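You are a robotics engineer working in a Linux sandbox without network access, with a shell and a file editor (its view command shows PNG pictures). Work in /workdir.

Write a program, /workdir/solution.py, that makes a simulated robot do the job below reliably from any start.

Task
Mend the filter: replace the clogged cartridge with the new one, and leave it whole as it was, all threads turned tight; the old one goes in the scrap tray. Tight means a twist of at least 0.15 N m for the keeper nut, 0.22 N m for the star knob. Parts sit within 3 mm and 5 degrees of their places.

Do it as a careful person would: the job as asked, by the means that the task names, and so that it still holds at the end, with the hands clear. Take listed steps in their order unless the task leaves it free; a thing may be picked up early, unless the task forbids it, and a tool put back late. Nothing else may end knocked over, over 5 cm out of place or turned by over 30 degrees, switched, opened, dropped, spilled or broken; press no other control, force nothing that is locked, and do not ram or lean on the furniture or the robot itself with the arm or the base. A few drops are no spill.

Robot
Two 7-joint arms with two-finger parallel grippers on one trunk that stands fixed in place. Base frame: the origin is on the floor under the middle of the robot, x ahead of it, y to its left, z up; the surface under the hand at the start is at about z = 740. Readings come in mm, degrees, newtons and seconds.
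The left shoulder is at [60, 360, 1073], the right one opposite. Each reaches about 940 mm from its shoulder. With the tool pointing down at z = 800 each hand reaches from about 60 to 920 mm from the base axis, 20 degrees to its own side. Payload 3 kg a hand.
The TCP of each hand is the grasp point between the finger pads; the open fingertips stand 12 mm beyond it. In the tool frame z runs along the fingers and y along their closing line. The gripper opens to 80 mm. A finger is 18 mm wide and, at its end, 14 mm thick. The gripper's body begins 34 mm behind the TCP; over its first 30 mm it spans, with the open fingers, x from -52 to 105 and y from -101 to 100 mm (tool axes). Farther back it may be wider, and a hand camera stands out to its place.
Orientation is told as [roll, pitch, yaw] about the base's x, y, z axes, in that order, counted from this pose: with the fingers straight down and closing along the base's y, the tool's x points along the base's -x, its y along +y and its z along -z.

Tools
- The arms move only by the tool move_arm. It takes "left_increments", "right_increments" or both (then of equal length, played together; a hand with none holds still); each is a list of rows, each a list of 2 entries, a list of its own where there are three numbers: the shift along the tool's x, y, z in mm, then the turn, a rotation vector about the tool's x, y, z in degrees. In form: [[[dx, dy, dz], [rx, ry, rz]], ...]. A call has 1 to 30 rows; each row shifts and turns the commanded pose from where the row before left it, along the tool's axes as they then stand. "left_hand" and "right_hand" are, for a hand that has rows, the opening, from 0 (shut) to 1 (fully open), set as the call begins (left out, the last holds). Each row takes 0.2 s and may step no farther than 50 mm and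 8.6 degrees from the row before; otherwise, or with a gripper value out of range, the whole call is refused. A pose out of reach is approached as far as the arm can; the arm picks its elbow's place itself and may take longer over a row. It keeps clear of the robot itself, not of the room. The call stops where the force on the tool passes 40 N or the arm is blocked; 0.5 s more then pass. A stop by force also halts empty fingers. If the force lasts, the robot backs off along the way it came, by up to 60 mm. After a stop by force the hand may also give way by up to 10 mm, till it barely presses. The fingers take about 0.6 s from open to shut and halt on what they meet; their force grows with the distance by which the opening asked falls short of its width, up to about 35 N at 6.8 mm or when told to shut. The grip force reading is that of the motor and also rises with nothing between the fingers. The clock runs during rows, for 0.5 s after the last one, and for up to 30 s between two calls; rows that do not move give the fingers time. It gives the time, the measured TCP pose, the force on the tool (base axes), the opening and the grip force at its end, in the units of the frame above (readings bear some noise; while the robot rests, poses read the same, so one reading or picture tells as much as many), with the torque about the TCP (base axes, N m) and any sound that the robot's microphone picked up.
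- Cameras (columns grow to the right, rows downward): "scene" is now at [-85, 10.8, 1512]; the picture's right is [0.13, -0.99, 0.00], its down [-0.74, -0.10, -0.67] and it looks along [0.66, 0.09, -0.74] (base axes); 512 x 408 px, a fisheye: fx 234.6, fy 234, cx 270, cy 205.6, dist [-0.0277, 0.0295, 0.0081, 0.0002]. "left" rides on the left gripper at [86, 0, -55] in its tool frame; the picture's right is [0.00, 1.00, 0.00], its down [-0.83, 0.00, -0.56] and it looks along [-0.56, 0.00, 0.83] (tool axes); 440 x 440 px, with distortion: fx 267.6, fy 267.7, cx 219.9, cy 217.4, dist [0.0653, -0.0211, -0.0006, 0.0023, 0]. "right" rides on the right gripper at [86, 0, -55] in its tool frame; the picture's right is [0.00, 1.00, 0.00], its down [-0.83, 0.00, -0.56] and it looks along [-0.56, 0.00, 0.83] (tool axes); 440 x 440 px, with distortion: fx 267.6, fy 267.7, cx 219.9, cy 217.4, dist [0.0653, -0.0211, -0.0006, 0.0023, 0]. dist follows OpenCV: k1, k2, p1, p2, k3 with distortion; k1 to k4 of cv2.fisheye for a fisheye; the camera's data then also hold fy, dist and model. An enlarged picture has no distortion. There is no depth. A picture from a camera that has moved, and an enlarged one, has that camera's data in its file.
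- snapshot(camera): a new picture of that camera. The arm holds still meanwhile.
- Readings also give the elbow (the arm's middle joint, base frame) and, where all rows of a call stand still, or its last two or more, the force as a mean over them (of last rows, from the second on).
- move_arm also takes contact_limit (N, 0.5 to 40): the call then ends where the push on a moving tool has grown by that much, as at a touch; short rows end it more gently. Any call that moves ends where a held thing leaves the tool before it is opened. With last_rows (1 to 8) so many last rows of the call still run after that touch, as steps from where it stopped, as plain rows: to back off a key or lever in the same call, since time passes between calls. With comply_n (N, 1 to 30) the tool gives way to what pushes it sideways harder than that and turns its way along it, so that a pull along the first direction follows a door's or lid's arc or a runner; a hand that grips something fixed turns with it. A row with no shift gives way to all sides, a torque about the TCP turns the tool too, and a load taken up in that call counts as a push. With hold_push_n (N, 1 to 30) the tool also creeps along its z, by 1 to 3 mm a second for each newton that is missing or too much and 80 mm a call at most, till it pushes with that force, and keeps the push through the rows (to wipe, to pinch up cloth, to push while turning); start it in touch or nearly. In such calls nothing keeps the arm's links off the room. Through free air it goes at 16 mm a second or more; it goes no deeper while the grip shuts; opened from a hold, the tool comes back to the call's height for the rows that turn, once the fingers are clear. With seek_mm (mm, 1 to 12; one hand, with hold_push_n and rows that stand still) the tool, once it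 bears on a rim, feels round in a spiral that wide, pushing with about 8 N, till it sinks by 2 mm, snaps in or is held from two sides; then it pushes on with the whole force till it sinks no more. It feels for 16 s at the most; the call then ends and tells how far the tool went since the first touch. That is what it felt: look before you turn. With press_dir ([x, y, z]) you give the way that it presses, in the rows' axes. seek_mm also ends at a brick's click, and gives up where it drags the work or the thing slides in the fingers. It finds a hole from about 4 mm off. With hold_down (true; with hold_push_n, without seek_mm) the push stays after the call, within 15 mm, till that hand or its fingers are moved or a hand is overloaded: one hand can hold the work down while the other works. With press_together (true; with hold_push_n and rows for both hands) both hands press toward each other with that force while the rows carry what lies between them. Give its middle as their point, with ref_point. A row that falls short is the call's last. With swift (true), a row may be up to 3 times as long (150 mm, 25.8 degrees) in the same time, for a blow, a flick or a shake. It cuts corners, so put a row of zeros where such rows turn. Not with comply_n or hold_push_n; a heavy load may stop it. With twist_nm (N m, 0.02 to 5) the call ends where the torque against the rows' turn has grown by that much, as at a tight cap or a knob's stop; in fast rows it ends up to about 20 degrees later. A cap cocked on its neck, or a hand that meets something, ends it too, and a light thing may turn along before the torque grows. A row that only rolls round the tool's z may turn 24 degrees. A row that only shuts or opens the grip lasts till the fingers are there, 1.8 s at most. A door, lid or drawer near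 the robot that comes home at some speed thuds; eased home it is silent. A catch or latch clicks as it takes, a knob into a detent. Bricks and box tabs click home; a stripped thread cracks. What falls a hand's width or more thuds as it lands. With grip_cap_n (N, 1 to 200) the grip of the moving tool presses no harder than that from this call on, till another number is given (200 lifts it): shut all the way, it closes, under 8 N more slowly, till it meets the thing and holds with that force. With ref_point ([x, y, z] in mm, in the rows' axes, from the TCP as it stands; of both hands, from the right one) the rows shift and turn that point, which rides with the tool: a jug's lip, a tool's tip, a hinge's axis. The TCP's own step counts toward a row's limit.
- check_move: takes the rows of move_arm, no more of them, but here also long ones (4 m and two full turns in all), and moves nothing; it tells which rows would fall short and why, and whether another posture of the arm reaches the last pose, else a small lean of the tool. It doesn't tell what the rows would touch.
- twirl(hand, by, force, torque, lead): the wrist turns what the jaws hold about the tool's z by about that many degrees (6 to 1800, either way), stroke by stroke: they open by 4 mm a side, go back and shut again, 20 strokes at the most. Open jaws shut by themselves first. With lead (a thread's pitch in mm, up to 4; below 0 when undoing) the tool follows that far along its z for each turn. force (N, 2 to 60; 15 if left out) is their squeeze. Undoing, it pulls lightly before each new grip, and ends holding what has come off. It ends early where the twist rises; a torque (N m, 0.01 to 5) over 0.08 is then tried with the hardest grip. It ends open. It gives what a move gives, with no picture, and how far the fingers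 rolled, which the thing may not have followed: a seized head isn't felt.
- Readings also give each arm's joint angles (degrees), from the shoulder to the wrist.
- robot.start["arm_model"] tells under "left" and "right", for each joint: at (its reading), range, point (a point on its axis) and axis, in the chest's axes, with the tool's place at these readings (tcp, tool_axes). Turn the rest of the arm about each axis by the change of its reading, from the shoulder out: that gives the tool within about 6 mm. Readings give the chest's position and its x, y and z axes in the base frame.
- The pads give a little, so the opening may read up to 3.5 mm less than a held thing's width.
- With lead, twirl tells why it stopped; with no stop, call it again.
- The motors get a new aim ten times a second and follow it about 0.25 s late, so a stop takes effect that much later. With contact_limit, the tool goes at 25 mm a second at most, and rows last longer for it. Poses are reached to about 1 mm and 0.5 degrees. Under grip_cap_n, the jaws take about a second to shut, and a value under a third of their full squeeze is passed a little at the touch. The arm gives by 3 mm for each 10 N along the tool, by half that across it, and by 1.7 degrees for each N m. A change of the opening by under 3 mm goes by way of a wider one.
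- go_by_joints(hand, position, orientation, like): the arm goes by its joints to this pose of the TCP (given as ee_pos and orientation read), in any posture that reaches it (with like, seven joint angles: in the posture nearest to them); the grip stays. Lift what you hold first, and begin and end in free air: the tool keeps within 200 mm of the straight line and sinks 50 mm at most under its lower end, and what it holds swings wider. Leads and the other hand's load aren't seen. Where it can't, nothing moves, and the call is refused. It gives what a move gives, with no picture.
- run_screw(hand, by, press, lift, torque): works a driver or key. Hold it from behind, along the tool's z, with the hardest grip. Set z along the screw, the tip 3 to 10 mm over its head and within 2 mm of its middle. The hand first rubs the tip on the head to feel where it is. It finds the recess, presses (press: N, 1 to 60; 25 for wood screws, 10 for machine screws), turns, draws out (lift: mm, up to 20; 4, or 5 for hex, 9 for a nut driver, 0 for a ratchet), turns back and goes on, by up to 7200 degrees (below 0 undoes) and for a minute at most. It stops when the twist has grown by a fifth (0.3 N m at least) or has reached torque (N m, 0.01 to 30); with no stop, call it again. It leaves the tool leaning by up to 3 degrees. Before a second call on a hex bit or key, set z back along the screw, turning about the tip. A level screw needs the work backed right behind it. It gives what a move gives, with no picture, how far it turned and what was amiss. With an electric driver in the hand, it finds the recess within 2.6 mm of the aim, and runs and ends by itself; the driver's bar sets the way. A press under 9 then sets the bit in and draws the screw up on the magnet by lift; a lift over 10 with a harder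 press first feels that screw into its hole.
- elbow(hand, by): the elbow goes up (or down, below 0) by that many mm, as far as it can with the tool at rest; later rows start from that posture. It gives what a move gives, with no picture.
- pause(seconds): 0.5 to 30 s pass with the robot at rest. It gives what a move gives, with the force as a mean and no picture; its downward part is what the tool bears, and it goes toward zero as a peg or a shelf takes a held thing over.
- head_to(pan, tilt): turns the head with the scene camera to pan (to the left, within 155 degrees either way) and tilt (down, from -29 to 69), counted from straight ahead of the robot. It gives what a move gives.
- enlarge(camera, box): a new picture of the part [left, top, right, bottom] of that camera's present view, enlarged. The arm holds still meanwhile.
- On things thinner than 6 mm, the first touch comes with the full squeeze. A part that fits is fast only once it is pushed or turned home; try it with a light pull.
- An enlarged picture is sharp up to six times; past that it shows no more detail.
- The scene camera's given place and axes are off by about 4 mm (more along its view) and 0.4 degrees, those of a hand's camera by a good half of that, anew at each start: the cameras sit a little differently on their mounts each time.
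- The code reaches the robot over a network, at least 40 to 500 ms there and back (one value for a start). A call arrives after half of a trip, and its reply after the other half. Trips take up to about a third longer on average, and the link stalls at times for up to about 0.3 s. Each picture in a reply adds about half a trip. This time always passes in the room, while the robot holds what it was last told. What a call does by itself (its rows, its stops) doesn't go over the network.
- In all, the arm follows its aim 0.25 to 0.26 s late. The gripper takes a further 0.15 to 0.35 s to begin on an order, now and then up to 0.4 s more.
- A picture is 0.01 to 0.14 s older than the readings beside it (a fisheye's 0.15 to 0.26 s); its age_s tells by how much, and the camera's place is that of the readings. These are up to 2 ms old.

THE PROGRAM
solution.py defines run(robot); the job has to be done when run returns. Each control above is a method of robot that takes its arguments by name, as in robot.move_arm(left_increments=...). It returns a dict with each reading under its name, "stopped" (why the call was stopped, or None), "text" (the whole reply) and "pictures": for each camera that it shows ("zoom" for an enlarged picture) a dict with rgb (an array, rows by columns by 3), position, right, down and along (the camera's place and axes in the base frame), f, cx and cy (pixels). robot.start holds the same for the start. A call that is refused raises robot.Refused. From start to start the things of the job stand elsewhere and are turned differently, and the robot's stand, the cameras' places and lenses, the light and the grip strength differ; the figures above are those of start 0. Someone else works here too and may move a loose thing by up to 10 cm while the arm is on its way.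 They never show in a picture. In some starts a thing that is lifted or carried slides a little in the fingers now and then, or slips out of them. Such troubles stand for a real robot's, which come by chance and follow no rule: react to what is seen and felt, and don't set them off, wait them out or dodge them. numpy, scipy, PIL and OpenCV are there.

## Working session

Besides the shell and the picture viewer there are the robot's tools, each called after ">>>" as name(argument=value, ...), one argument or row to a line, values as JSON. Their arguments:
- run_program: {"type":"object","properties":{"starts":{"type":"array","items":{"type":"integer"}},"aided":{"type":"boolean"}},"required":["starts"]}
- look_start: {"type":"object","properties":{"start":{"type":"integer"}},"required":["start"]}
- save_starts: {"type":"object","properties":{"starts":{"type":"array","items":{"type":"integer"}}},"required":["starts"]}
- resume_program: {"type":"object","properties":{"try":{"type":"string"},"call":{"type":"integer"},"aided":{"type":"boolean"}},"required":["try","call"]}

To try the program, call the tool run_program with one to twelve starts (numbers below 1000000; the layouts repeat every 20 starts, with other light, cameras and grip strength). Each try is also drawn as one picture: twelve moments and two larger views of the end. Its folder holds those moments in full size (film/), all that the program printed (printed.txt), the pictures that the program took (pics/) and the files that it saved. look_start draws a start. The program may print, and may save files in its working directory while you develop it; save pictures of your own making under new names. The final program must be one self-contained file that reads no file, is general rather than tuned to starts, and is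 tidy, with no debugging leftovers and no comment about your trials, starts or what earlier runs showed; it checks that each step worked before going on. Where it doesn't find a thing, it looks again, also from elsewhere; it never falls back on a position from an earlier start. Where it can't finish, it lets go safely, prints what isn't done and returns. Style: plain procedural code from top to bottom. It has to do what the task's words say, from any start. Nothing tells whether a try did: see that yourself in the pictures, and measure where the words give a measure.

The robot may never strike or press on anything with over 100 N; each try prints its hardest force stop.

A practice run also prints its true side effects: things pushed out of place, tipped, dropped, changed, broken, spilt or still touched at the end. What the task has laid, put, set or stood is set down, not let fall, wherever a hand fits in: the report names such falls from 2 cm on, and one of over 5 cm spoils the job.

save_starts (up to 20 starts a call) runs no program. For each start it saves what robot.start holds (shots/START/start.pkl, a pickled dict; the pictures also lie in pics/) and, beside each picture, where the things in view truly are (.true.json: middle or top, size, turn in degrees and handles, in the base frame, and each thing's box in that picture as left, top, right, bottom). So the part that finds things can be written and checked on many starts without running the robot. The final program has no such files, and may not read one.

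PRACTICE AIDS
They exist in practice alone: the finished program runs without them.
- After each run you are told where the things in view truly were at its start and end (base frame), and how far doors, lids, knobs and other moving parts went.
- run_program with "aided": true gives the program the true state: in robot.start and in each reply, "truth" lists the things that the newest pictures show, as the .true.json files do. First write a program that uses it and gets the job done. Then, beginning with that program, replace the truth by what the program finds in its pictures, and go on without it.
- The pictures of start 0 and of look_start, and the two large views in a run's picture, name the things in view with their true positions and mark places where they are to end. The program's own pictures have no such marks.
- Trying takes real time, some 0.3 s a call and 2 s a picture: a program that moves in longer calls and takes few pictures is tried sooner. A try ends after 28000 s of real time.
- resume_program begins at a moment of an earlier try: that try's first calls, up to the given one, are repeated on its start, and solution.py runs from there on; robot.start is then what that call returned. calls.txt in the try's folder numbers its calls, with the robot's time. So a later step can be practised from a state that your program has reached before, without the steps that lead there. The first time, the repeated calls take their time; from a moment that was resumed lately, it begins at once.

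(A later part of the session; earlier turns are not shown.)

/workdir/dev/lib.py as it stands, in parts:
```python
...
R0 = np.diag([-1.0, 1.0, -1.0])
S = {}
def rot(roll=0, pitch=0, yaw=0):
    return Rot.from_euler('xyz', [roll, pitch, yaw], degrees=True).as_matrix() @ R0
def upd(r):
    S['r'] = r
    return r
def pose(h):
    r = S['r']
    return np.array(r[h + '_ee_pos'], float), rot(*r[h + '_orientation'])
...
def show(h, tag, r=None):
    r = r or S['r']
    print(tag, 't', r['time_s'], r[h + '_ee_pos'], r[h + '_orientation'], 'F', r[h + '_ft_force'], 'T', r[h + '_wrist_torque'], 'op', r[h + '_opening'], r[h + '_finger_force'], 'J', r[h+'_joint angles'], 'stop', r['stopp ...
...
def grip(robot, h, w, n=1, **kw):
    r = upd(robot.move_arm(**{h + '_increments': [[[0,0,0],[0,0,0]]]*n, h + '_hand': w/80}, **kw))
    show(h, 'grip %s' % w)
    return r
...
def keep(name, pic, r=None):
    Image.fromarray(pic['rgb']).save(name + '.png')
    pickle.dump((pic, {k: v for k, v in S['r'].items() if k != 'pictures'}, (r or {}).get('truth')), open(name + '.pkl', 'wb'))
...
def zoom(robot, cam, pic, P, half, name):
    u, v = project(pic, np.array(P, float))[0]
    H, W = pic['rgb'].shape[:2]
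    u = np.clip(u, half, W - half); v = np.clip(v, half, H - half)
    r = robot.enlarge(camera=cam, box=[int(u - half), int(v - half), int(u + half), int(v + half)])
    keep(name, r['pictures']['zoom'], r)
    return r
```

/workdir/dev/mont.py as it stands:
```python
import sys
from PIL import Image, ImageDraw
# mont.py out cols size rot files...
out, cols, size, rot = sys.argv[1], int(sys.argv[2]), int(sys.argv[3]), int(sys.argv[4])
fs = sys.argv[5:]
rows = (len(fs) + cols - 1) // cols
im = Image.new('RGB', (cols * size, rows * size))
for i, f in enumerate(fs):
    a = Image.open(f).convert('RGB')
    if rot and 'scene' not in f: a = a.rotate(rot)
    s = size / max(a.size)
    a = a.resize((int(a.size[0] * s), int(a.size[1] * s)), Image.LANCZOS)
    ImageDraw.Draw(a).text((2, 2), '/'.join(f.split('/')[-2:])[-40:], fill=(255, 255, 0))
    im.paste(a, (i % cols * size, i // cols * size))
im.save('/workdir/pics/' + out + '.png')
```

View /workdir/pics/a.png

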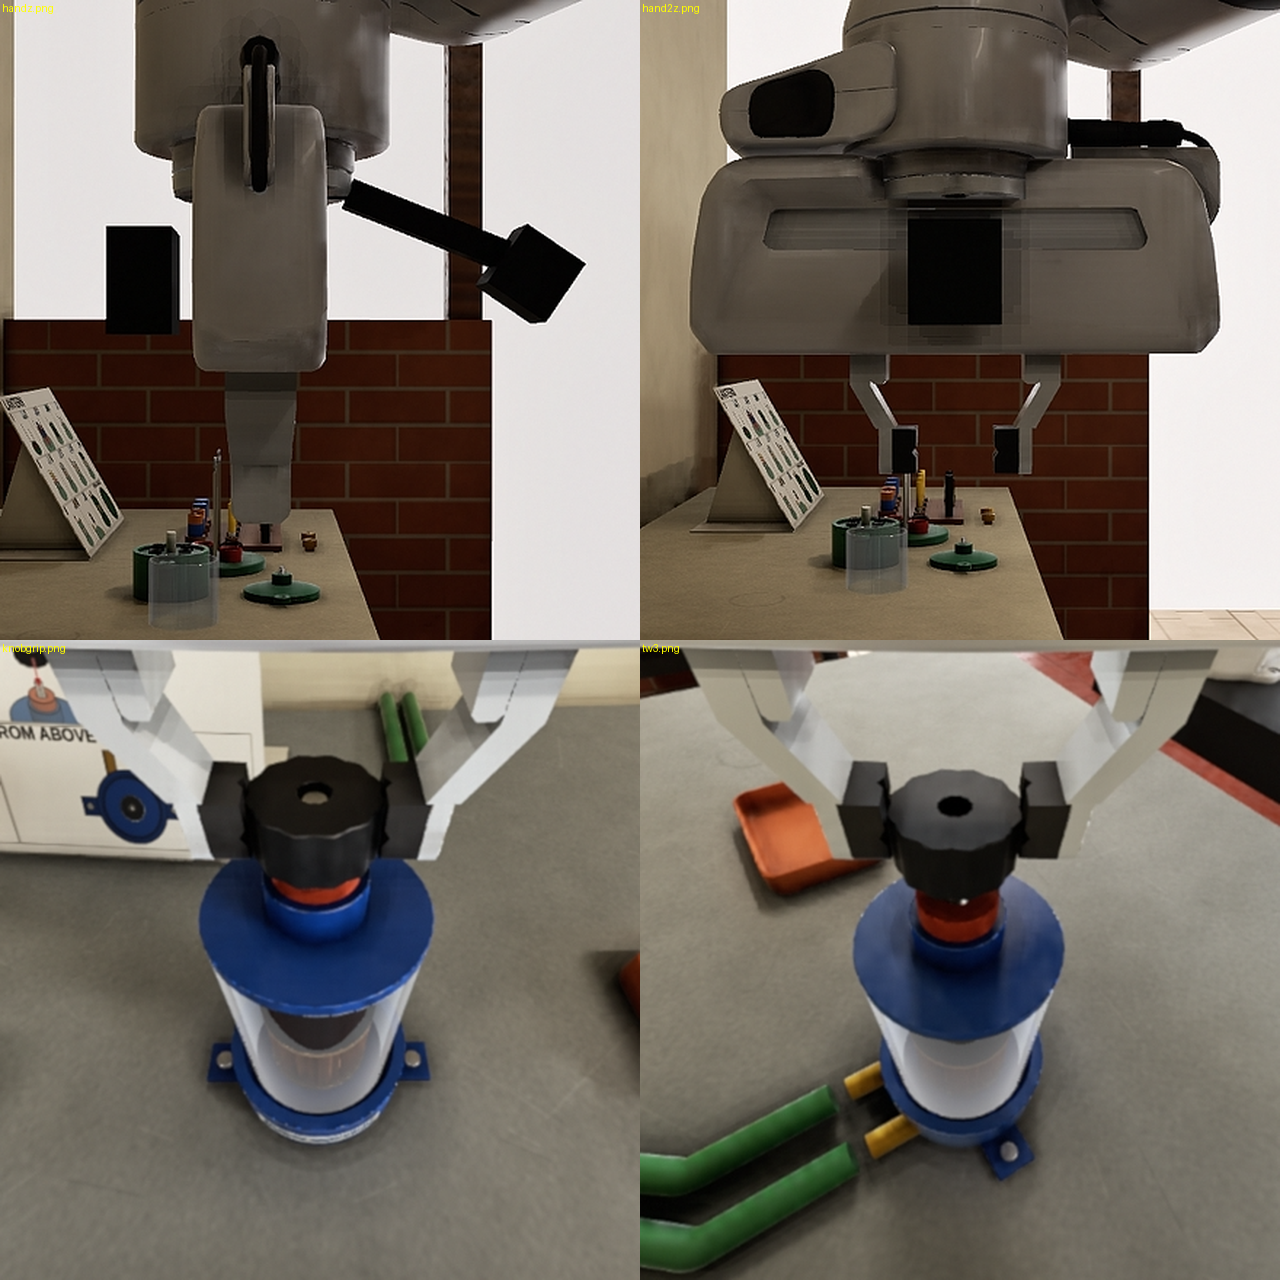

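```bash
cd /workdir; cat > dev/meas.py <<'EOF'
import pickle, numpy as np, sys
sys.path.insert(0,'/workdir/dev')
from lib import *
def ray(pic,u,v):
    return pic['along']+pic['right']*(u-pic['cx'])/pic['f']+pic['down']*(v-pic['cy'])/pic['f']
pic,r,_=pickle.load(open('runs/004_start0/handz.pkl','rb'))
tcp=np.array(r['right_ee_pos'])
for name,(u,v),y in [('box lo out',(107,333),15),('box lo in',(172,333),15),('box hi out',(107,226),15),('palm lo -x',(193,371),100),('palm lo +x',(326,371),100),('cam lo',(535,323),12),('cam out',(586,264),-12),('cam in',(477,280),12),('cam hi',(520,224),12),('stalk a',(343,208),4),('stalk b',(485,265),4),('tip',(232,523),50),('tip',(290,523),50),('l7',(135,150),0),('flange',(173,198),0)]:
    d=ray(pic,439.5-(u+.5)*440/640,439.5-(v+.5)*440/640)
    P=pic['position']+d*(tcp[1]+y-pic['position'][1])/d[1]
    print(name,np.round(R0.T@(P-tcp),1))
pic,r,_=pickle.load(open('runs/003_start0/topz.pkl','rb'))
for name,(u,v) in [('hole',(651-440,627-440)),('tip',(651-440,633-440))]:
    d=ray(pic,439-u,439-v); print(name,pic['position']+d*(685-pic['position'][0])/d[0])
EOF
python3 dev/meas.py
cat > dev/kin.py <<'EOF'
import pickle, numpy as np, sys
sys.path.insert(0,'/workdir/dev')
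from lib import *
from scipy.optimize import least_squares
st=pickle.load(open('/workdir/shots/0/start.pkl','rb'))
def fk(h,q):
    m=st['arm_model'][h]; R=np.eye(3); t=np.array(st['chest position'],float); pts=[];ax=[]
    for a,p,w,x in zip(m['at'],m['point'],m['axis'],q):
        p=np.array(p);w=np.array(w);w=w/np.linalg.norm(w)
        pts.append(R@p+t);ax.append(R@w)
        Q=cv2.Rodrigues(w*np.radians(x-a))[0]
        t=t+R@(p-Q@p);R=R@Q
    return R@np.array(m['tcp'])+t,R@np.array(m['tool_axes']).T,np.array(pts),np.array(ax)
def ik(h,p,Rt,q):
    rg=np.array(st['arm_model'][h]['range']);mid=rg.mean(1);half=(rg[:,1]-rg[:,0])/2
    q=np.array(q,float)
    for i in range(150):
        t,R,pts,ax=fk(h,q)
        e=np.r_[(p-t)/300,cv2.Rodrigues(Rt@R.T)[0].ravel()]
        J=np.vstack([np.cross(ax,t-pts).T/300,ax.T])
        Ji=J.T@np.linalg.inv(J@J.T+1e-3*np.eye(6))
        g=-((q-mid)/half)**7*0.3*(i<120)
        dq=Ji@e+(np.eye(7)-Ji@J)@g
        dq*=min(1,0.3/np.abs(dq).max())
        q=np.clip(q+np.degrees(dq),rg[:,0],rg[:,1])
    return q,np.linalg.norm(e)*300,min((q-rg[:,0]).min(),(rg[:,1]-q).min()),pts
def lean(az,tilt):
    return rot(0,tilt,az-180)
if __name__=='__main__':
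    print(lean(90,70).round(2))
    for F in ([635,-50],[685,0],[735,100],[635,150]):
        for tilt,z in ((42,865),(70,810)):
            s=''
            for az in range(80,421,20):
                q=[25,35,0,85,0,60,np.clip(30-(az-180),-200,115)]
                for tl in (tilt/2,tilt):
                    q,e,m,pts=ik('right',np.r_[F,z],lean(az,tl),q)
                s+=' %d:%s'%(az,'%d'%m if e<1 else 'X')
            print(F,tilt,s)
EOF
python3 dev/kin.py
```

```text
box lo out [-52.5  15.  -46.2]
box lo in [-31.2  15.  -46.2]
box hi out [-52.5  15.  -81.4]
palm lo -x [-18.4 100.  -35.6]
palm lo +x [ 15.4 100.  -35.5]
cam lo [ 88.8  12.  -49.3]
cam out [112.3 -12.  -70.4]
cam in [ 69.6  12.  -63.5]
cam hi [ 83.9  12.  -82.1]
stalk a [ 25.8   4.  -88.4]
stalk b [ 73.8   4.  -69.1]
tip [-10.3  50.   10.9]
tip [ 6.9 50.  10.9]
l7 [ -45.     0.  -108.9]
flange [-32.    0.  -92.4]
hole [685.           1.3435655  921.12362599]
tip [685.           1.34179871 919.19392961]
[[-0.    1.   -0.  ]
 [ 0.34  0.    0.94]
 [ 0.94  0.   -0.34]]
[635, -50] 42  80:60 100:63 120:59 140:52 160:44 180:34 200:X 220:X 240:36 260:45 280:53 300:59 320:63 340:51 360:26 380:11 400:45 420:36
[635, -50] 70  80:53 100:49 120:41 140:27 160:X 180:X 200:X 220:X 240:X 260:X 280:30 300:41 320:45 340:43 360:4 380:X 400:X 420:X
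[685, 0] 42  80:52 100:51 120:47 140:36 160:X 180:X 200:X 220:X 240:X 260:X 280:36 300:47 320:53 340:56 360:37 380:20 400:40 420:30
[685, 0] 70  80:47 100:42 120:29 140:X 160:X 180:X 200:X 220:X 240:X 260:X 280:X 300:29 320:38 340:39 360:11 380:X 400:X 420:X
[735, 100] 42  80:35 100:34 120:X 140:X 160:X 180:X 200:X 220:X 240:X 260:X 280:X 300:X 320:31 340:41 360:44 380:42 400:37 420:22
[735, 100] 70  80:35 100:24 120:X 140:X 160:X 180:X 200:X 220:X 240:X 260:X 280:X 300:X 320:X 340:30 360:31 380:4 400:X 420:X
[635, 150] 42  80:40 100:45 120:41 140:26 160:X 180:X 200:X 220:X 240:X 260:X 280:X 300:X 320:41 340:48 360:51 380:38 400:39 420:35
[635, 150] 70  80:42 100:39 120:27 140:X 160:X 180:X 200:X 220:X 240:X 260:X 280:X 300:X 320:23 340:35 360:36 380:6 400:X 420:X/workdir/dev/kin.py:24: RuntimeWarning: divide by zero encountered in scalar divide
  dq*=min(1,0.3/np.abs(dq).max())
```

```bash
cd /workdir; cat >> dev/lib.py <<'EOF'
def extra(r):
    e=[l for l in r['text'].split('\n') if not l.startswith(('left_','right_','chest','head','time'))]
    if e: print('   TEXT', e)
YAW = {'left': 0.0, 'right': 0.0}
def here(h):
    r = S['r']; a = np.array(r[h + '_orientation'], float)
    q = r[h + '_joint angles']; p = np.array(r[h + '_ee_pos'], float)
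    side = 1 if h == 'left' else -1
    guess = np.degrees(np.arctan2(p[1] - side * 360, p[0] - 60)) + side * q[6]
    a[2] += 360 * np.round((guess - a[2]) / 360)
    return p, a
def glide(robot, h, p, ang=None, speed=200, grip=None, settle=False, quiet=False, **kw):
    p0, a0 = here(h)
    p = np.array(p, float); a = a0 if ang is None else np.array(ang, float)
    need = max(np.linalg.norm(p - p0) / (0.2 * speed), np.linalg.norm(a - a0) / 7.5)
    w = np.r_[0.35, 0.75, np.ones(max(0, int(np.ceil(need - 2.3)))), 0.7, 0.35, 0.15] if need > 1 else np.array([.7,.3])
    s = np.r_[0, np.cumsum(w) / w.sum()]
    rows = []
    for s0, s1 in zip(s, s[1:]):
        Ra, Rb = rot(*(a0 + (a - a0) * s0)), rot(*(a0 + (a - a0) * s1))
        rows.append([(Ra.T @ (p - p0) * (s1 - s0)).tolist(), Rot.from_matrix(Ra.T @ Rb).as_rotvec(degrees=True).tolist()])
    for i in range(0, len(rows), 30):
        k = {h + '_increments': rows[i:i + 30]}
        if grip is not None: k[h + '_hand'] = grip / 80
        r = upd(robot.move_arm(**k, **kw))
        if r['stopped']: break
    if not quiet or r['stopped']:
        show(h, 'glide %s %s' % (np.round(p, 1), np.round(a))); extra(r)
    if settle and not r['stopped']:
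        return glide(robot, h, p, a, quiet=quiet)
    return r
def truth(r, name):
    t = r['truth']; t = t['things'] if isinstance(t, dict) else t
    return [(x['centre'], x['yaw'], x['tilt']) for x in t if x['name'] == name]
def snap(robot, cam, name, what=None):
    r = robot.snapshot(camera=cam)
    keep(name, r['pictures'][cam], r)
    if what: print('TRUTH', name, what, truth(r, what))
    return r['pictures'][cam]
EOF
cat dev/lib.py > solution.py; cat >> solution.py <<'EOF'
def run(robot):
    upd(robot.start)
    h='right'
    p,a=here(h); print(p,a)
    glide(robot,h,p+[0,0,25],speed=50)
    glide(robot,h,[560,-120,960],[0,0,0])
    glide(robot,h,[560,-120,770])
    glide(robot,h,[560,-120,748],speed=15,contact_limit=3)
    grip(robot,h,50)
    glide(robot,h,[560,-120,820]); snap(robot,h,'knob','star knob')
    glide(robot,h,[560,-120,960])
    glide(robot,h,[685,0,960],[0,0,0]); pic=snap(robot,h,'collar0'); zoom(robot,h,pic,[685,0,908],50,'collar0z')
    glide(robot,h,[685,0,910.5],[0,0,0],speed=50,settle=True)
    grip(robot,h,0)
    glide(robot,h,[685,0,955],speed=50); snap(robot,h,'collar1','sealing collar')
    glide(robot,h,[560,-220,955])
    glide(robot,h,[560,-220,770])
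    glide(robot,h,[560,-220,748],speed=15,contact_limit=3)
    grip(robot,h,50)
    glide(robot,h,[560,-220,820]); snap(robot,h,'collar2','sealing collar')
    glide(robot,h,[560,-220,960])
    glide(robot,h,[685,0,960],[0,0,0]); pic=snap(robot,h,'bowl0'); zoom(robot,h,pic,[685,0,900],50,'bowl0z')
    glide(robot,h,[685,0,895],[0,0,0],speed=50,settle=True)
    grip(robot,h,0)
    glide(robot,h,[685,0,1065],speed=80); snap(robot,h,'bowl1','filter bowl')
    glide(robot,h,[620,-480,1065])
    glide(robot,h,[620,-480,880])
    glide(robot,h,[620,-480,858],speed=15,contact_limit=3)
    grip(robot,h,50)
    glide(robot,h,[620,-480,940]); snap(robot,h,'bowl2','filter bowl')
    glide(robot,h,[600,0,940],[0,-30,0],grip=80)
    glide(robot,h,[630,0,900],[0,-40,0]); pic=snap(robot,h,'rod','keeper nut'); zoom(robot,h,pic,[685,0,888],70,'rodz')
    glide(robot,h,[630,0,960],[0,0,0])
    glide(robot,h,[685,0,960],[0,40,-90]); pic=snap(robot,h,'nuttop','keeper nut'); zoom(robot,h,pic,[685,0,870],50,'nuttopz')
    for y in (-30,-170,-90):
        glide(robot,h,[685,0,960],[0,40,y])
    glide(robot,h,[685,0,960],[0,70,-90])
EOF
```

```text
(no output)
```

>>> resume_program(
  try="004_start0",
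  call=22,
  aided=true,
)

```text
start 0: the program ran to its end; ended at 319 s after 50 calls; force stops 0; side effects: none; picture: runs/005_start0/film.png
truly, at the start (base frame, mm): new cartridge middle [655.0, 234.0, 765.0], turned 123.0 degrees; carbon block middle [685.0, 0.0, 838.0], turned -90.0 degrees; filter bowl middle [685.0, 0.0, 833.0], turned -90.0 degrees; sealing collar middle [685.0, 0.0, 901.0], turned -90.0 degrees; star knob middle [685.0, 0.0, 914.0], turned -90.0 degrees; clogged cartridge middle [685.0, 0.0, 795.0], turned -90.0 degrees; scrap top [700.0, -270.0, 744.0], turned -90.0 degrees; scrap tray middle [700.0, -270.0, 752.0], turned -90.0 degrees
truly, at the end (base frame, mm): new cartridge middle [655.0, 234.0, 765.0], turned 123.0 degrees; carbon block middle [685.0, 0.0, 838.0], turned -90.0 degrees; filter bowl middle [620.0, -479.0, 803.0], turned -90.0 degrees; sealing collar middle [562.0, -220.0, 744.0], turned -90.0 degrees; keeper nut middle [685.0, 0.0, 863.0], turned -90.0 degrees; star knob middle [559.0, -120.0, 748.0], turned -92.0 degrees; clogged cartridge middle [685.0, 0.0, 795.0], turned -90.0 degrees; scrap top [700.0, -270.0, 744.0], turned -90.0 degrees; scrap tray middle [700.0, -270.0, 752.0], turned -90.0 degrees; leaflet middle [970.0, 249.0, 873.0], turned -93.0 degrees
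 bowl2 filter bowl [([620.0, -479.0, 803.0], -90.0, 0)]
glide [600.   0. 940.] [  0. -30.   0.] t 297.4 [600.6, -1.0, 939.4] [0.2, -29.9, -0.1] F [0.5, 0.3, 0.9] T [-0.01, 0.02, 0.01] op 79.7 0.0 J [37.5, 19.8, -4.4, 119.5, -44.5, 20.8, 73.0] stop None
   TEXT ["right joints allow a turn about the tool's z of: [120.0, -290.0]"]
glide [630.   0. 900.] [  0. -40.   0.] t 299.0 [629.8, -0.2, 900.2] [0.1, -40.0, -0.3] F [0.2, 0.2, 0.2] T [-0.05, 0.01, 0.0] op 79.7 0.0 J [47.4, 28.7, -18.1, 113.6, -69.6, 13.5, 99.6] stop None
   TEXT ["right joints allow a turn about the tool's z of: [120.0, -310.0]"]
TRUTH rod keeper nut [([685.0, 0.0, 863.0], -90.0, 0)]
glide [630.   0. 960.] [0. 0. 0.] t 302.0 [629.3, 0.1, 961.1] [-0.1, 0.0, 0.2] F [-0.4, 0.0, -0.4] T [0.0, 0.0, 0.0] op 79.7 0.0 J [19.5, 28.8, 15.0, 95.7, -8.7, 56.7, 37.4] stop None
   TEXT ["right joints allow a turn about the tool's z of: [90.0, -270.0]"]
glide [685.   0. 960.] [  0.  40. -90.] t 305.8 [685.3, 0.4, 958.8] [0.3, 40.0, -89.9] F [0.1, -0.1, -0.3] T [-0.01, -0.03, -0.02] op 79.7 0.1 J [10.0, 32.5, 17.1, 97.2, 42.6, 42.3, 83.1] stop None
   TEXT ["right joints allow a turn about the tool's z of: [40.0, -340.0]"]
TRUTH nuttop keeper nut [([685.0, 0.0, 863.0], -90.0, 0)]
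glide [685.   0. 960.] [  0.  40. -30.] t 309.4 [684.2, 0.3, 960.5] [0.0, 40.0, -29.9] F [-0.2, 0.6, -0.3] T [-0.03, 0.02, -0.01] op 79.7 0.0 J [15.2, 69.8, 19.9, 27.4, 14.3, 107.4, 57.7] stop None
   TEXT ["right joints allow a turn about the tool's z of: [50.0, -10.0]"]
glide [685.   0. 960.] [   0.   40. -170.] t 314.1 [685.2, 0.9, 960.7] [0.0, 40.0, -147.9] F [-0.5, 0.9, 0.7] T [0.03, -0.01, 0.03] op 79.7 0.1 J [82.6, 45.7, -56.7, 105.3, 89.3, 25.1, 118.8] stop None
   TEXT ['right hand out of reach, approached as far as the arm can: row 18 (row 18: joint 7 at its end (1 is at the shoulder); short by 0.0 mm and 6.0 degrees)', "right joints allow a turn about the tool's z of: [0.0, -330.0]"]
glide [685.   0. 960.] [  0.  40. -90.] t 316.9 [684.8, -1.2, 960.2] [0.1, 39.7, -90.1] F [-0.5, 0.1, 0.1] T [0.04, -0.03, 0.0] op 79.7 0.0 J [62.3, 43.0, -50.3, 94.3, 80.8, 67.3, 70.8] stop None
   TEXT ["right joints allow a turn about the tool's z of: [40.0, -280.0]"]
glide [685.   0. 960.] [  0.  70. -90.] t 318.9 [685.2, 1.5, 960.1] [0.1, 70.4, -90.1] F [0.0, 0.0, -1.0] T [0.02, 0.01, -0.04] op 79.7 0.2 J [48.9, 42.0, -38.8, 98.3, 104.9, 80.4, 52.3] stop None
   TEXT ["right joints allow a turn about the tool's z of: [60.0, -290.0]"]
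```

```bash
cd /workdir/runs/005_start0; grep -v "joints allow" printed.txt | sed 's/ J \[[^]]*\]//' | cut -c1-220 | head -40; python3 /workdir/dev/mont.py a 3 440 180 collar0z.png collar1.png bowl0z.png rodz.png nuttop.png nuttopz.png; sed -i "s/'chest','head','time'))\]$/'chest','head','time','right joints','left joints'))]/" /workdir/dev/lib.py
```

```text
[ 6.847e+02 -8.000e-01  9.351e+02] [  0.6   0.8 241.5]
glide [ 6.847e+02 -8.000e-01  9.601e+02] [  1.   1. 242.] t 229.2 [684.1, -0.2, 961.0] [0.6, 0.8, -118.5] F [0.3, -0.3, 0.2] T [-0.01, 0.01, 0.0] op 33.3 34.5 stop None
glide [ 560. -120.  960.] [0. 0. 0.] t 237.5 [560.9, -120.4, 959.3] [0.0, -0.2, 0.2] F [0.2, 0.1, -1.0] T [-0.01, -0.01, -0.03] op 33.3 34.8 stop None
glide [ 560. -120.  770.] [ 0. -0.  0.] t 239.7 [559.1, -120.3, 770.1] [-0.1, -0.2, 0.2] F [-0.6, -0.8, 0.0] T [0.0, 0.0, 0.0] op 33.3 34.4 stop None
glide [ 560. -120.  748.] [-0. -0.  0.] t 241.9 [559.6, -120.3, 756.4] [-0.1, -0.1, 0.2] F [-0.5, 0.6, 0.1] T [0.01, -0.02, -0.01] op 33.3 34.9 stop stopped in row 8 (right hand): the force on the tool changed by as much
grip 50 t 243.2 [559.6, -120.3, 756.4] [-0.1, -0.1, 0.2] F [-0.4, -0.3, -0.4] T [-0.01, 0.02, 0.0] op 50.1 0.1 stop None
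glide [ 560. -120.  820.] [-0. -0.  0.] t 244.8 [560.3, -119.9, 819.9] [-0.1, -0.1, 0.2] F [0.4, -0.1, 0.5] T [0.0, 0.03, -0.01] op 50.1 0.0 stop None
TRUTH knob star knob [([559.0, -120.0, 748.0], -92.0, 0)]
glide [ 560. -120.  960.] [-0. -0.  0.] t 247.1 [561.5, -121.3, 960.2] [-0.1, -0.2, 0.2] F [-0.3, 0.0, 0.1] T [-0.02, -0.02, 0.0] op 50.1 0.0 stop None
glide [685.   0. 960.] [0. 0. 0.] t 249.4 [684.5, 0.3, 958.8] [-0.1, 0.3, -0.1] F [-0.1, 1.0, 0.5] T [0.0, 0.0, 0.01] op 50.1 0.1 stop None
glide [685.    0.  910.5] [0. 0. 0.] t 252.2 [684.0, 0.8, 911.4] [0.0, -0.2, -0.1] F [1.1, 0.4, 0.1] T [0.0, 0.0, 0.03] op 50.1 0.0 stop None
glide [685.    0.  910.5] [0. 0. 0.] t 253.2 [685.1, 0.7, 910.3] [0.0, -0.2, -0.1] F [0.9, 0.0, -0.7] T [0.0, -0.01, 0.02] op 50.1 0.0 stop None
grip 0 t 255.1 [685.0, 0.6, 910.5] [0.0, 0.1, -0.1] F [-0.7, -0.5, -0.4] T [0.01, -0.03, 0.01] op 25.4 34.9 stop None
glide [685.   0. 955.] [ 0.  0. -0.] t 257.4 [685.3, -0.9, 954.2] [0.0, 0.1, -0.1] F [0.1, -0.6, -0.6] T [-0.02, 0.0, 0.01] op 25.4 35.2 stop None
TRUTH collar1 sealing collar [([685.0, -1.0, 945.0], -90.0, 0)]
glide [ 560. -220.  955.] [ 0.  0. -0.] t 260.3 [560.0, -219.2, 955.2] [0.0, 0.1, -0.1] F [-0.6, 0.7, 0.0] T [-0.03, 0.0, 0.0] op 25.4 34.7 stop None
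glide [ 560. -220.  770.] [ 0.  0. -0.] t 262.5 [559.4, -220.0, 769.2] [0.0, 0.1, -0.1] F [-0.1, 0.0, -0.4] T [0.01, 0.01, -0.01] op 25.4 35.3 stop None
glide [ 560. -220.  748.] [ 0.  0. -0.] t 264.9 [561.4, -220.2, 753.5] [0.0, 0.1, -0.1] F [-1.1, 1.1, -0.5] T [0.0, 0.01, 0.0] op 25.4 35.2 stop stopped in row 9 (right hand): the force on the tool changed by as much as 
grip 50 t 266.1 [561.5, -220.2, 753.5] [0.0, 0.1, -0.1] F [-0.2, 0.5, -0.1] T [-0.02, 0.05, 0.0] op 49.9 0.1 stop None
glide [ 560. -220.  820.] [ 0.  0. -0.] t 267.7 [560.7, -220.0, 819.9] [0.0, 0.1, -0.1] F [0.2, -1.2, -0.5] T [0.03, -0.02, -0.04] op 49.9 0.0 stop None
TRUTH collar2 sealing collar [([562.0, -220.0, 744.0], -90.0, 0)]
glide [ 560. -220.  960.] [ 0.  0. -0.] t 270.1 [559.7, -220.0, 961.0] [0.0, 0.1, -0.1] F [-0.1, -0.4, 0.5] T [0.02, 0.01, 0.0] op 49.9 0.1 stop None
glide [685.   0. 960.] [0. 0. 0.] t 272.7 [683.9, -0.2, 959.7] [0.0, 0.1, -0.1] F [-1.3, 0.4, -0.6] T [-0.02, 0.0, -0.01] op 49.9 0.0 stop None
glide [685.   0. 895.] [0. 0. 0.] t 275.9 [685.1, 0.0, 895.2] [0.0, 0.1, -0.1] F [-0.7, -0.9, 0.3] T [-0.02, -0.04, 0.0] op 50.0 0.3 stop None
glide [685.   0. 895.] [0. 0. 0.] t 276.9 [685.1, 0.1, 895.2] [0.0, 0.1, 0.5] F [-0.9, -0.3, -0.4] T [0.0, 0.01, -0.01] op 50.0 0.0 stop None
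grip 0 t 278.6 [685.0, 0.0, 895.6] [0.1, 0.1, 0.4] F [-1.1, 0.9, 1.5] T [-0.05, 0.04, 0.01] op 31.6 35.0 stop None
glide [ 685.    0. 1065.] [0. 0. 0.] t 282.0 [684.9, -0.1, 1064.4] [0.2, 0.1, 0.4] F [0.1, -1.1, -1.7] T [-0.04, 0.0, -0.01] op 31.6 34.6 stop None
TRUTH bowl1 filter bowl [([685.0, 0.0, 1003.0], -90.0, 0)]
glide [ 620. -480. 1065.] [0. 0. 0.] t 285.9 [621.3, -482.3, 1063.9] [0.2, 0.1, 0.4] F [0.3, 0.8, -1.2] T [-0.07, 0.0, 0.04] op 31.6 35.4 stop None
glide [ 620. -480.  880.] [0. 0. 0.] t 288.2 [619.1, -478.2, 880.3] [0.2, 0.0, 0.4] F [-0.6, 0.2, -0.5] T [-0.01, -0.01, 0.01] op 31.6 35.5 stop None
glide [ 620. -480.  858.] [0. 0. 0.] t 290.6 [620.7, -479.9, 865.4] [0.1, 0.1, 0.4] F [0.3, 0.0, -0.9] T [-0.07, 0.02, -0.04] op 31.6 34.5 stop stopped in row 9 (right hand): the force on the tool changed by as much as w
grip 50 t 291.8 [620.7, -480.0, 865.4] [0.1, 0.0, 0.4] F [0.4, -0.8, -0.4] T [-0.02, 0.01, -0.02] op 49.6 0.0 stop None
glide [ 620. -480.  940.] [0. 0. 0.] t 293.5 [619.7, -479.2, 941.3] [0.1, 0.0, 0.4] F [0.2, -0.9, 1.0] T [0.01, -0.04, -0.04] op 49.6 0.0 stop None
TRUTH bowl2 filter bowl [([620.0, -479.0, 803.0], -90.0, 0)]
glide [600.   0. 940.] [  0. -30.   0.] t 297.4 [600.6, -1.0, 939.4] [0.2, -29.9, -0.1] F [0.5, 0.3, 0.9] T [-0.01, 0.02, 0.01] op 79.7 0.0 stop None
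glide [630.   0. 900.] [  0. -40.   0.] t 299.0 [629.8, -0.2, 900.2] [0.1, -40.0, -0.3] F [0.2, 0.2, 0.2] T [-0.05, 0.01, 0.0] op 79.7 0.0 stop None
TRUTH rod keeper nut [([685.0, 0.0, 863.0], -90.0, 0)]
glide [630.   0. 960.] [0. 0. 0.] t 302.0 [629.3, 0.1, 961.1] [-0.1, 0.0, 0.2] F [-0.4, 0.0, -0.4] T [0.0, 0.0, 0.0] op 79.7 0.0 stop None
glide [685.   0. 960.] [  0.  40. -90.] t 305.8 [685.3, 0.4, 958.8] [0.3, 40.0, -89.9] F [0.1, -0.1, -0.3] T [-0.01, -0.03, -0.02] op 79.7 0.1 stop None
TRUTH nuttop keeper nut [([685.0, 0.0, 863.0], -90.0, 0)]
```

View /workdir/pics/a.png

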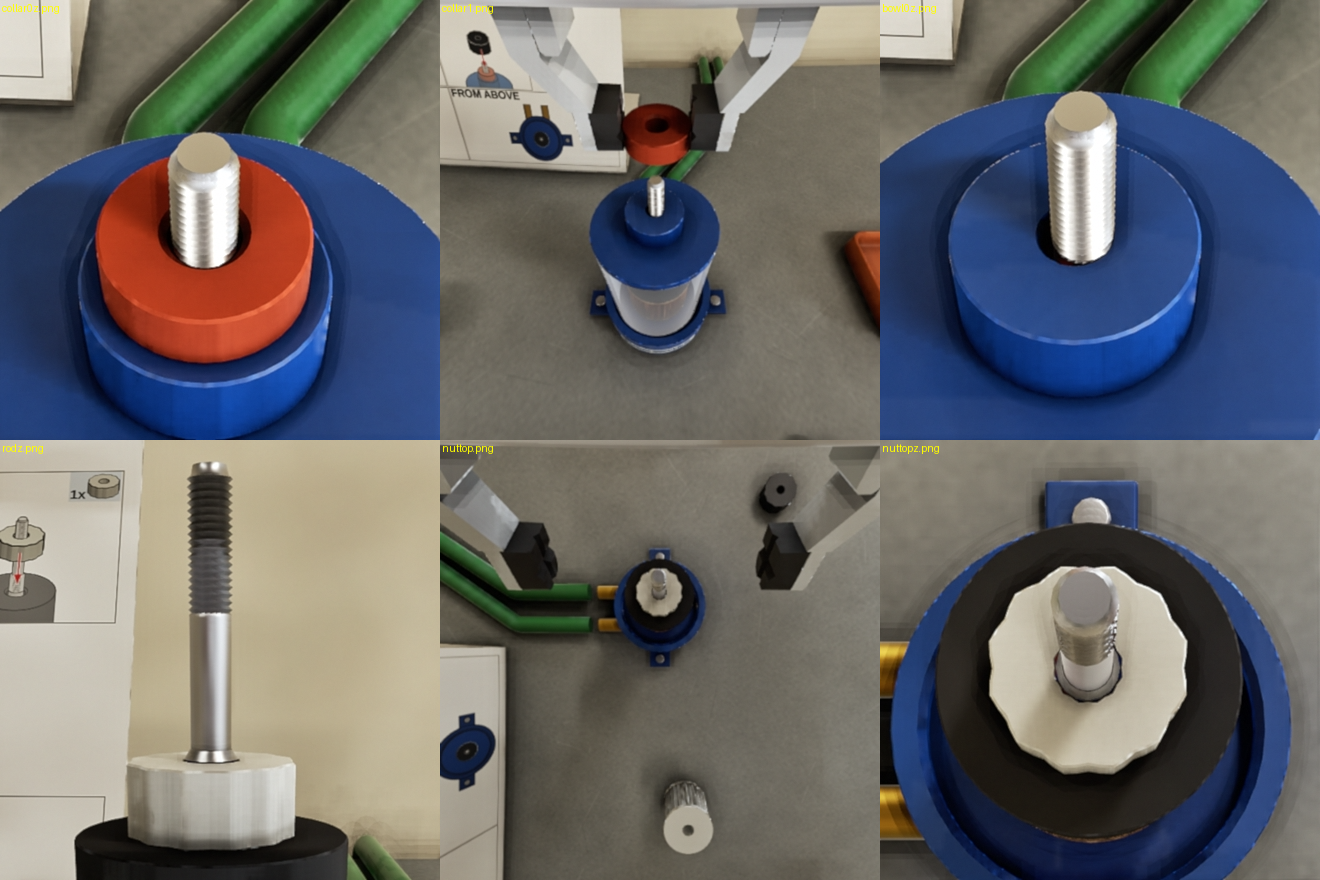

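```bash
cd /workdir; tail -8 runs/005_start0/calls.txt; cat dev/lib.py > solution.py; cat >> solution.py <<'EOF'
def rel(robot,h,d=(0,0,0),yaw=0,n=1,still=0,tag='rel',**kw):
    R=pose(h)[1]
    rows=[[(R.T@np.array(d,float)/n).tolist(),(R.T@np.array([0,0,yaw/n])).tolist()]]*n+[[[0,0,0],[0,0,0]]]*still
    r=upd(robot.move_arm(**{h+'_increments':rows},**kw))
    if tag: show(h,tag); extra(r)
    return r
def run(robot):
    upd(robot.start)
    h='right'
    glide(robot,h,[685,0,950],[0,43,-130],grip=50)
    glide(robot,h,[685,0,873],[0,43,-130],speed=50,settle=True,contact_limit=5)
    z=873
    for i in range(50):
        grip(robot,h,0)
        if i==0: snap(robot,h,'nutgrip','keeper nut')
        rel(robot,h,(0,0,.3),75,10,tag='turn')
        z0=pose(h)[0][2]
        r=rel(robot,h,(0,0,2.5),0,1,still=3,tag='pull')
        if i%8==0: snap(robot,h,'nut%d'%i,'keeper nut')
        if pose(h)[0][2]-z0>1.8 and r[h+'_ft_force'][2]>-2: 
            r=rel(robot,h,(0,0,2.5),0,1,still=3,tag='pull2')
            if r[h+'_ft_force'][2]>-2: break
            rel(robot,h,(0,0,-2.5),0,1,tag=None)
        rel(robot,h,(0,0,-2.5),0,1,tag=None)
        z+=.3125
        grip(robot,h,46)
        glide(robot,h,[685,0,z],[0,43,-130],settle=True,quiet=True)
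    print('strokes',i)
    snap(robot,h,'nutfree','keeper nut')
    rel(robot,h,(0,0,60),0,12,contact_limit=6)
    snap(robot,h,'nutup','keeper nut')
EOF
```

```text
65 302.0 s move_arm
66 305.8 s move_arm
67 305.9 s snapshot
68 306.2 s enlarge
69 309.4 s move_arm
70 314.1 s move_arm
71 316.9 s move_arm
72 318.9 s move_arm
```

>>> resume_program(
  try="005_start0",
  call=66,
  aided=true,
)

```text
start 0: the program ran to its end; ended at 695 s after 225 calls; force stops 0; side effects: rf keeper is still touched; picture: runs/006_start0/film.png
truly, at the start (base frame, mm): new cartridge middle [655.0, 234.0, 765.0], turned 123.0 degrees; carbon block middle [685.0, 0.0, 838.0], turned -90.0 degrees; filter bowl middle [685.0, 0.0, 833.0], turned -90.0 degrees; sealing collar middle [685.0, 0.0, 901.0], turned -90.0 degrees; star knob middle [685.0, 0.0, 914.0], turned -90.0 degrees; clogged cartridge middle [685.0, 0.0, 795.0], turned -90.0 degrees; scrap top [700.0, -270.0, 744.0], turned -90.0 degrees; scrap tray middle [700.0, -270.0, 752.0], turned -90.0 degrees
truly, at the end (base frame, mm): new cartridge middle [655.0, 234.0, 765.0], turned 123.0 degrees; carbon block middle [685.0, 0.0, 838.0], turned -90.0 degrees; filter bowl middle [620.0, -479.0, 803.0], turned -90.0 degrees; sealing collar middle [562.0, -220.0, 744.0], turned -90.0 degrees; keeper nut middle [685.0, -1.0, 937.0], turned 62.0 degrees; star knob middle [559.0, -120.0, 748.0], turned -92.0 degrees; clogged cartridge middle [685.0, 0.0, 795.0], turned -90.0 degrees; scrap top [700.0, -270.0, 744.0], turned -90.0 degrees; scrap tray middle [700.0, -270.0, 752.0], turned -90.0 degrees; leaflet middle [970.0, 249.0, 873.0], turned -93.0 degrees
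4, 2.3, -2.3] T [-0.05, 0.15, -0.01] op 29.7 34.9 J [8.4, 52.9, 18.1, 72.1, 28.4, 70.8, 63.1] stop None
grip 46 t 656.1 [684.8, 0.4, 882.0] [-0.5, 42.7, -55.1] F [-0.8, 0.4, 0.0] T [0.03, -0.01, 0.01] op 45.7 0.0 J [8.4, 53.1, 18.1, 71.8, 28.3, 71.0, 63.1] stop None
grip 0 t 662.1 [685.1, 0.0, 882.8] [0.2, 43.2, -130.2] F [0.5, 0.1, 0.4] T [0.04, -0.05, 0.01] op 30.3 35.0 J [12.0, 39.6, 26.3, 102.7, 74.2, -1.0, 82.3] stop None
turn t 664.7 [684.8, -0.4, 883.2] [0.4, 43.3, -54.6] F [4.7, 1.7, 2.3] T [-0.01, -0.03, -0.03] op 30.3 34.4 J [8.1, 52.7, 18.2, 72.5, 29.2, 70.6, 62.2] stop None
pull t 666.1 [684.8, 0.0, 884.7] [0.2, 43.3, -54.9] F [0.9, -0.5, 0.7] T [-0.01, 0.0, -0.03] op 30.3 34.1 J [8.2, 52.6, 18.1, 72.5, 29.2, 70.7, 62.5] stop None
grip 46 t 668.2 [683.7, 0.7, 882.2] [0.3, 43.2, -54.9] F [0.3, 0.2, 1.1] T [-0.01, 0.01, 0.01] op 46.0 0.1 J [8.2, 52.5, 18.2, 73.1, 29.3, 70.1, 62.3] stop None
grip 0 t 674.2 [685.5, 0.1, 882.3] [0.0, 43.2, -130.3] F [-3.1, 0.9, 0.1] T [0.03, 0.02, -0.01] op 30.3 35.0 J [12.2, 39.6, 25.9, 102.7, 74.0, -0.6, 82.7] stop None
turn t 676.8 [685.3, 0.1, 882.4] [-0.2, 43.1, -55.3] F [-2.1, 1.1, 0.0] T [0.01, 0.03, -0.01] op 30.3 35.0 J [8.4, 52.9, 17.9, 72.1, 29.2, 70.8, 62.8] stop None
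pull t 678.2 [685.3, -0.0, 884.1] [-0.2, 43.1, -55.4] F [-2.8, -0.4, -0.2] T [0.01, 0.06, 0.01] op 30.3 34.6 J [8.4, 52.8, 17.9, 72.1, 29.2, 70.9, 62.9] stop None
grip 46 t 680.3 [686.5, -0.0, 882.7] [-0.2, 43.1, -55.4] F [0.1, 0.0, 0.2] T [-0.01, 0.0, 0.01] op 46.2 0.1 J [8.5, 53.1, 17.8, 71.7, 29.1, 71.0, 62.9] stop None
grip 0 t 686.3 [685.0, -0.5, 882.3] [0.4, 43.1, -129.8] F [0.2, 0.7, 0.0] T [-0.01, 0.0, 0.03] op 30.7 35.2 J [12.4, 39.5, 25.7, 102.8, 74.2, -0.7, 82.3] stop None
turn t 688.9 [685.3, -0.1, 882.5] [0.3, 43.1, -55.1] F [-0.2, -1.5, 0.0] T [0.02, -0.01, 0.02] op 30.7 35.1 J [8.4, 52.7, 17.8, 72.6, 29.5, 70.3, 62.4] stop None
pull t 690.4 [685.3, 0.2, 884.6] [0.3, 43.1, -55.1] F [0.0, 0.4, -0.3] T [0.01, -0.03, -0.03] op 30.7 35.6 J [8.4, 52.4, 17.8, 72.7, 29.5, 70.3, 62.5] stop None
pull2 t 691.8 [685.3, -0.2, 887.5] [0.3, 43.1, -55.1] F [0.0, 0.1, -0.2] T [0.01, -0.04, 0.01] op 30.7 35.0 J [8.4, 52.1, 17.8, 72.8, 29.5, 70.5, 62.6] stop None
strokes 30
TRUTH nutfree keeper nut [([685.0, 0.0, 877.0], 62.0, 0)]
rel t 695.1 [685.0, -1.1, 947.3] [0.3, 43.1, -55.2] F [0.3, -0.3, 0.0] T [0.02, 0.01, -0.01] op 30.7 34.8 J [7.8, 47.2, 18.2, 72.7, 29.7, 74.7, 65.5] stop None
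TRUTH nutup keeper nut [([685.0, -1.0, 937.0], 62.0, 0)]
```

```bash
cd /workdir/runs/006_start0; grep -v "grip 46" printed.txt | cut -c1-220 | head -20; grep TRUTH printed.txt; grep -v "grip 46" printed.txt | cut -c1-220 | tail -14
```

```text
glide [685.   0. 950.] [   0.   43. -130.] t 308.3 [684.3, 1.2, 950.0] [0.0, 43.0, -130.0] F [-0.1, 0.3, 0.1] T [0.02, -0.01, 0.02] op 49.5 0.1 J [17.9, 29.7, 17.6, 107.8, 60.9, 5.5, 101.1] stop None
glide [685.   0. 873.] [   0.   43. -130.] t 312.2 [685.8, -1.9, 874.0] [0.0, 43.0, -130.0] F [0.5, 0.2, 0.8] T [0.01, 0.02, 0.0] op 49.5 0.0 J [8.9, 41.5, 29.7, 102.8, 70.7, -2.5, 83.3] stop None
glide [685.   0. 873.] [   0.   43. -130.] t 313.3 [685.0, 0.1, 872.7] [0.0, 42.9, -130.0] F [0.4, -0.1, -0.9] T [0.0, 0.0, -0.01] op 49.5 0.0 J [9.0, 41.8, 29.8, 102.6, 70.8, -2.7, 83.2] stop None
grip 0 t 314.5 [685.0, 0.4, 873.0] [0.0, 42.9, -129.9] F [-0.5, -2.6, 0.9] T [0.01, 0.11, -0.04] op 30.1 34.8 J [9.1, 41.7, 29.7, 102.7, 70.7, -2.6, 83.3] stop None
TRUTH nutgrip keeper nut [([685.0, 0.0, 863.0], -90.0, 0)]
turn t 317.5 [684.6, 0.5, 873.2] [-0.3, 42.8, -55.2] F [-1.2, 0.5, 3.9] T [0.03, 0.0, 0.02] op 30.1 35.0 J [7.0, 54.2, 20.3, 72.0, 26.7, 69.7, 63.4] stop None
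pull t 318.9 [684.6, 0.5, 873.2] [-0.1, 42.8, -55.0] F [-4.9, -2.0, -2.3] T [0.0, -0.25, -0.02] op 30.1 34.8 J [7.0, 54.1, 20.3, 72.2, 26.7, 69.5, 63.3] stop None
TRUTH nut0 keeper nut [([685.0, 0.0, 863.0], -16.0, 0)]
grip 0 t 327.7 [685.1, 0.1, 873.6] [0.2, 43.1, -129.7] F [0.4, 0.8, -0.5] T [-0.17, -0.18, -0.03] op 30.1 34.5 J [9.0, 41.7, 29.9, 102.4, 72.2, -2.8, 81.7] stop None
turn t 330.3 [685.0, -0.1, 873.9] [-0.1, 42.8, -55.0] F [-1.8, -1.6, 0.7] T [-0.07, 0.04, 0.01] op 30.3 34.9 J [7.3, 54.0, 19.8, 72.1, 27.1, 69.8, 63.1] stop None
pull t 331.8 [685.0, 0.0, 873.9] [-0.6, 42.9, -55.6] F [3.3, 1.6, -5.6] T [-0.14, 0.24, 0.02] op 30.3 35.0 J [7.3, 54.1, 19.7, 71.9, 27.2, 70.0, 63.5] stop None
grip 0 t 340.9 [684.7, -0.4, 873.8] [0.3, 43.1, -129.7] F [0.7, 0.0, -0.3] T [-0.15, -0.15, -0.03] op 30.5 34.8 J [9.6, 41.5, 29.2, 102.4, 73.2, -2.5, 81.0] stop None
turn t 343.5 [685.4, -0.5, 874.0] [0.1, 42.9, -54.8] F [2.3, -3.2, -0.3] T [-0.11, 0.04, 0.0] op 30.4 34.2 J [7.6, 53.8, 19.2, 72.1, 27.6, 69.9, 62.7] stop None
pull t 344.9 [685.4, -0.5, 874.0] [0.2, 42.8, -54.7] F [3.2, -2.4, -2.1] T [-0.06, -0.06, -0.03] op 30.4 34.6 J [7.5, 53.8, 19.3, 72.3, 27.7, 69.8, 62.6] stop None
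grip 0 t 353.0 [685.7, 0.8, 873.0] [0.2, 43.3, -129.9] F [0.0, 1.2, -0.5] T [-0.03, -0.05, 0.02] op 30.7 35.4 J [9.6, 41.8, 29.3, 101.9, 74.0, -2.5, 80.3] stop None
turn t 355.6 [684.6, 0.7, 873.3] [0.1, 43.0, -55.1] F [-0.7, -0.7, 0.3] T [-0.13, 0.11, 0.0] op 30.6 35.3 J [7.7, 53.7, 19.1, 72.4, 28.1, 69.6, 62.7] stop None
pull t 357.0 [684.6, 0.7, 873.3] [0.2, 43.0, -55.2] F [-0.1, -2.3, -7.9] T [0.06, -0.2, -0.01] op 30.7 34.8 J [7.6, 53.5, 19.1, 72.8, 28.2, 69.2, 62.6] stop None
grip 0 t 366.6 [684.9, -0.2, 875.0] [-0.5, 43.2, -130.5] F [1.6, -1.7, 0.1] T [0.01, 0.01, 0.0] op 30.4 35.0 J [10.2, 41.0, 28.3, 102.3, 73.8, -1.6, 81.5] stop None
turn t 369.4 [685.0, -0.2, 875.3] [-0.4, 42.8, -55.3] F [1.2, -2.2, 2.9] T [0.04, -0.06, -0.02] op 30.4 34.8 J [8.1, 53.7, 18.6, 72.0, 28.1, 70.2, 63.0] stop None
pull t 370.9 [685.0, -0.2, 875.3] [-0.4, 42.8, -55.4] F [0.4, -1.9, -2.0] T [0.03, 0.01, 0.0] op 30.4 35.3 J [8.0, 53.6, 18.6, 72.1, 28.1, 70.1, 63.0] stop None
TRUTH nutgrip keeper nut [([685.0, 0.0, 863.0], -90.0, 0)]
TRUTH nut0 keeper nut [([685.0, 0.0, 863.0], -16.0, 0)]
TRUTH nut8 keeper nut [([685.0, 0.0, 866.0], -145.0, 0)]
TRUTH nut16 keeper nut [([685.0, 0.0, 868.0], 93.0, 0)]
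TRUTH nut24 keeper nut [([685.0, 0.0, 871.0], -27.0, 0)]
TRUTH nutfree keeper nut [([685.0, 0.0, 877.0], 62.0, 0)]
TRUTH nutup keeper nut [([685.0, -1.0, 937.0], 62.0, 0)]
grip 0 t 662.1 [685.1, 0.0, 882.8] [0.2, 43.2, -130.2] F [0.5, 0.1, 0.4] T [0.04, -0.05, 0.01] op 30.3 35.0 J [12.0, 39.6, 26.3, 102.7, 74.2, -1.0, 82.3] stop None
turn t 664.7 [684.8, -0.4, 883.2] [0.4, 43.3, -54.6] F [4.7, 1.7, 2.3] T [-0.01, -0.03, -0.03] op 30.3 34.4 J [8.1, 52.7, 18.2, 72.5, 29.2, 70.6, 62.2] stop None
pull t 666.1 [684.8, 0.0, 884.7] [0.2, 43.3, -54.9] F [0.9, -0.5, 0.7] T [-0.01, 0.0, -0.03] op 30.3 34.1 J [8.2, 52.6, 18.1, 72.5, 29.2, 70.7, 62.5] stop None
grip 0 t 674.2 [685.5, 0.1, 882.3] [0.0, 43.2, -130.3] F [-3.1, 0.9, 0.1] T [0.03, 0.02, -0.01] op 30.3 35.0 J [12.2, 39.6, 25.9, 102.7, 74.0, -0.6, 82.7] stop None
turn t 676.8 [685.3, 0.1, 882.4] [-0.2, 43.1, -55.3] F [-2.1, 1.1, 0.0] T [0.01, 0.03, -0.01] op 30.3 35.0 J [8.4, 52.9, 17.9, 72.1, 29.2, 70.8, 62.8] stop None
pull t 678.2 [685.3, -0.0, 884.1] [-0.2, 43.1, -55.4] F [-2.8, -0.4, -0.2] T [0.01, 0.06, 0.01] op 30.3 34.6 J [8.4, 52.8, 17.9, 72.1, 29.2, 70.9, 62.9] stop None
grip 0 t 686.3 [685.0, -0.5, 882.3] [0.4, 43.1, -129.8] F [0.2, 0.7, 0.0] T [-0.01, 0.0, 0.03] op 30.7 35.2 J [12.4, 39.5, 25.7, 102.8, 74.2, -0.7, 82.3] stop None
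turn t 688.9 [685.3, -0.1, 882.5] [0.3, 43.1, -55.1] F [-0.2, -1.5, 0.0] T [0.02, -0.01, 0.02] op 30.7 35.1 J [8.4, 52.7, 17.8, 72.6, 29.5, 70.3, 62.4] stop None
pull t 690.4 [685.3, 0.2, 884.6] [0.3, 43.1, -55.1] F [0.0, 0.4, -0.3] T [0.01, -0.03, -0.03] op 30.7 35.6 J [8.4, 52.4, 17.8, 72.7, 29.5, 70.3, 62.5] stop None
pull2 t 691.8 [685.3, -0.2, 887.5] [0.3, 43.1, -55.1] F [0.0, 0.1, -0.2] T [0.01, -0.04, 0.01] op 30.7 35.0 J [8.4, 52.1, 17.8, 72.8, 29.5, 70.5, 62.6] stop None
strokes 30
TRUTH nutfree keeper nut [([685.0, 0.0, 877.0], 62.0, 0)]
rel t 695.1 [685.0, -1.1, 947.3] [0.3, 43.1, -55.2] F [0.3, -0.3, 0.0] T [0.02, 0.01, -0.01] op 30.7 34.8 J [7.8, 47.2, 18.2, 72.7, 29.7, 74.7, 65.5] stop None
TRUTH nutup keeper nut [([685.0, -1.0, 937.0], 62.0, 0)]
```

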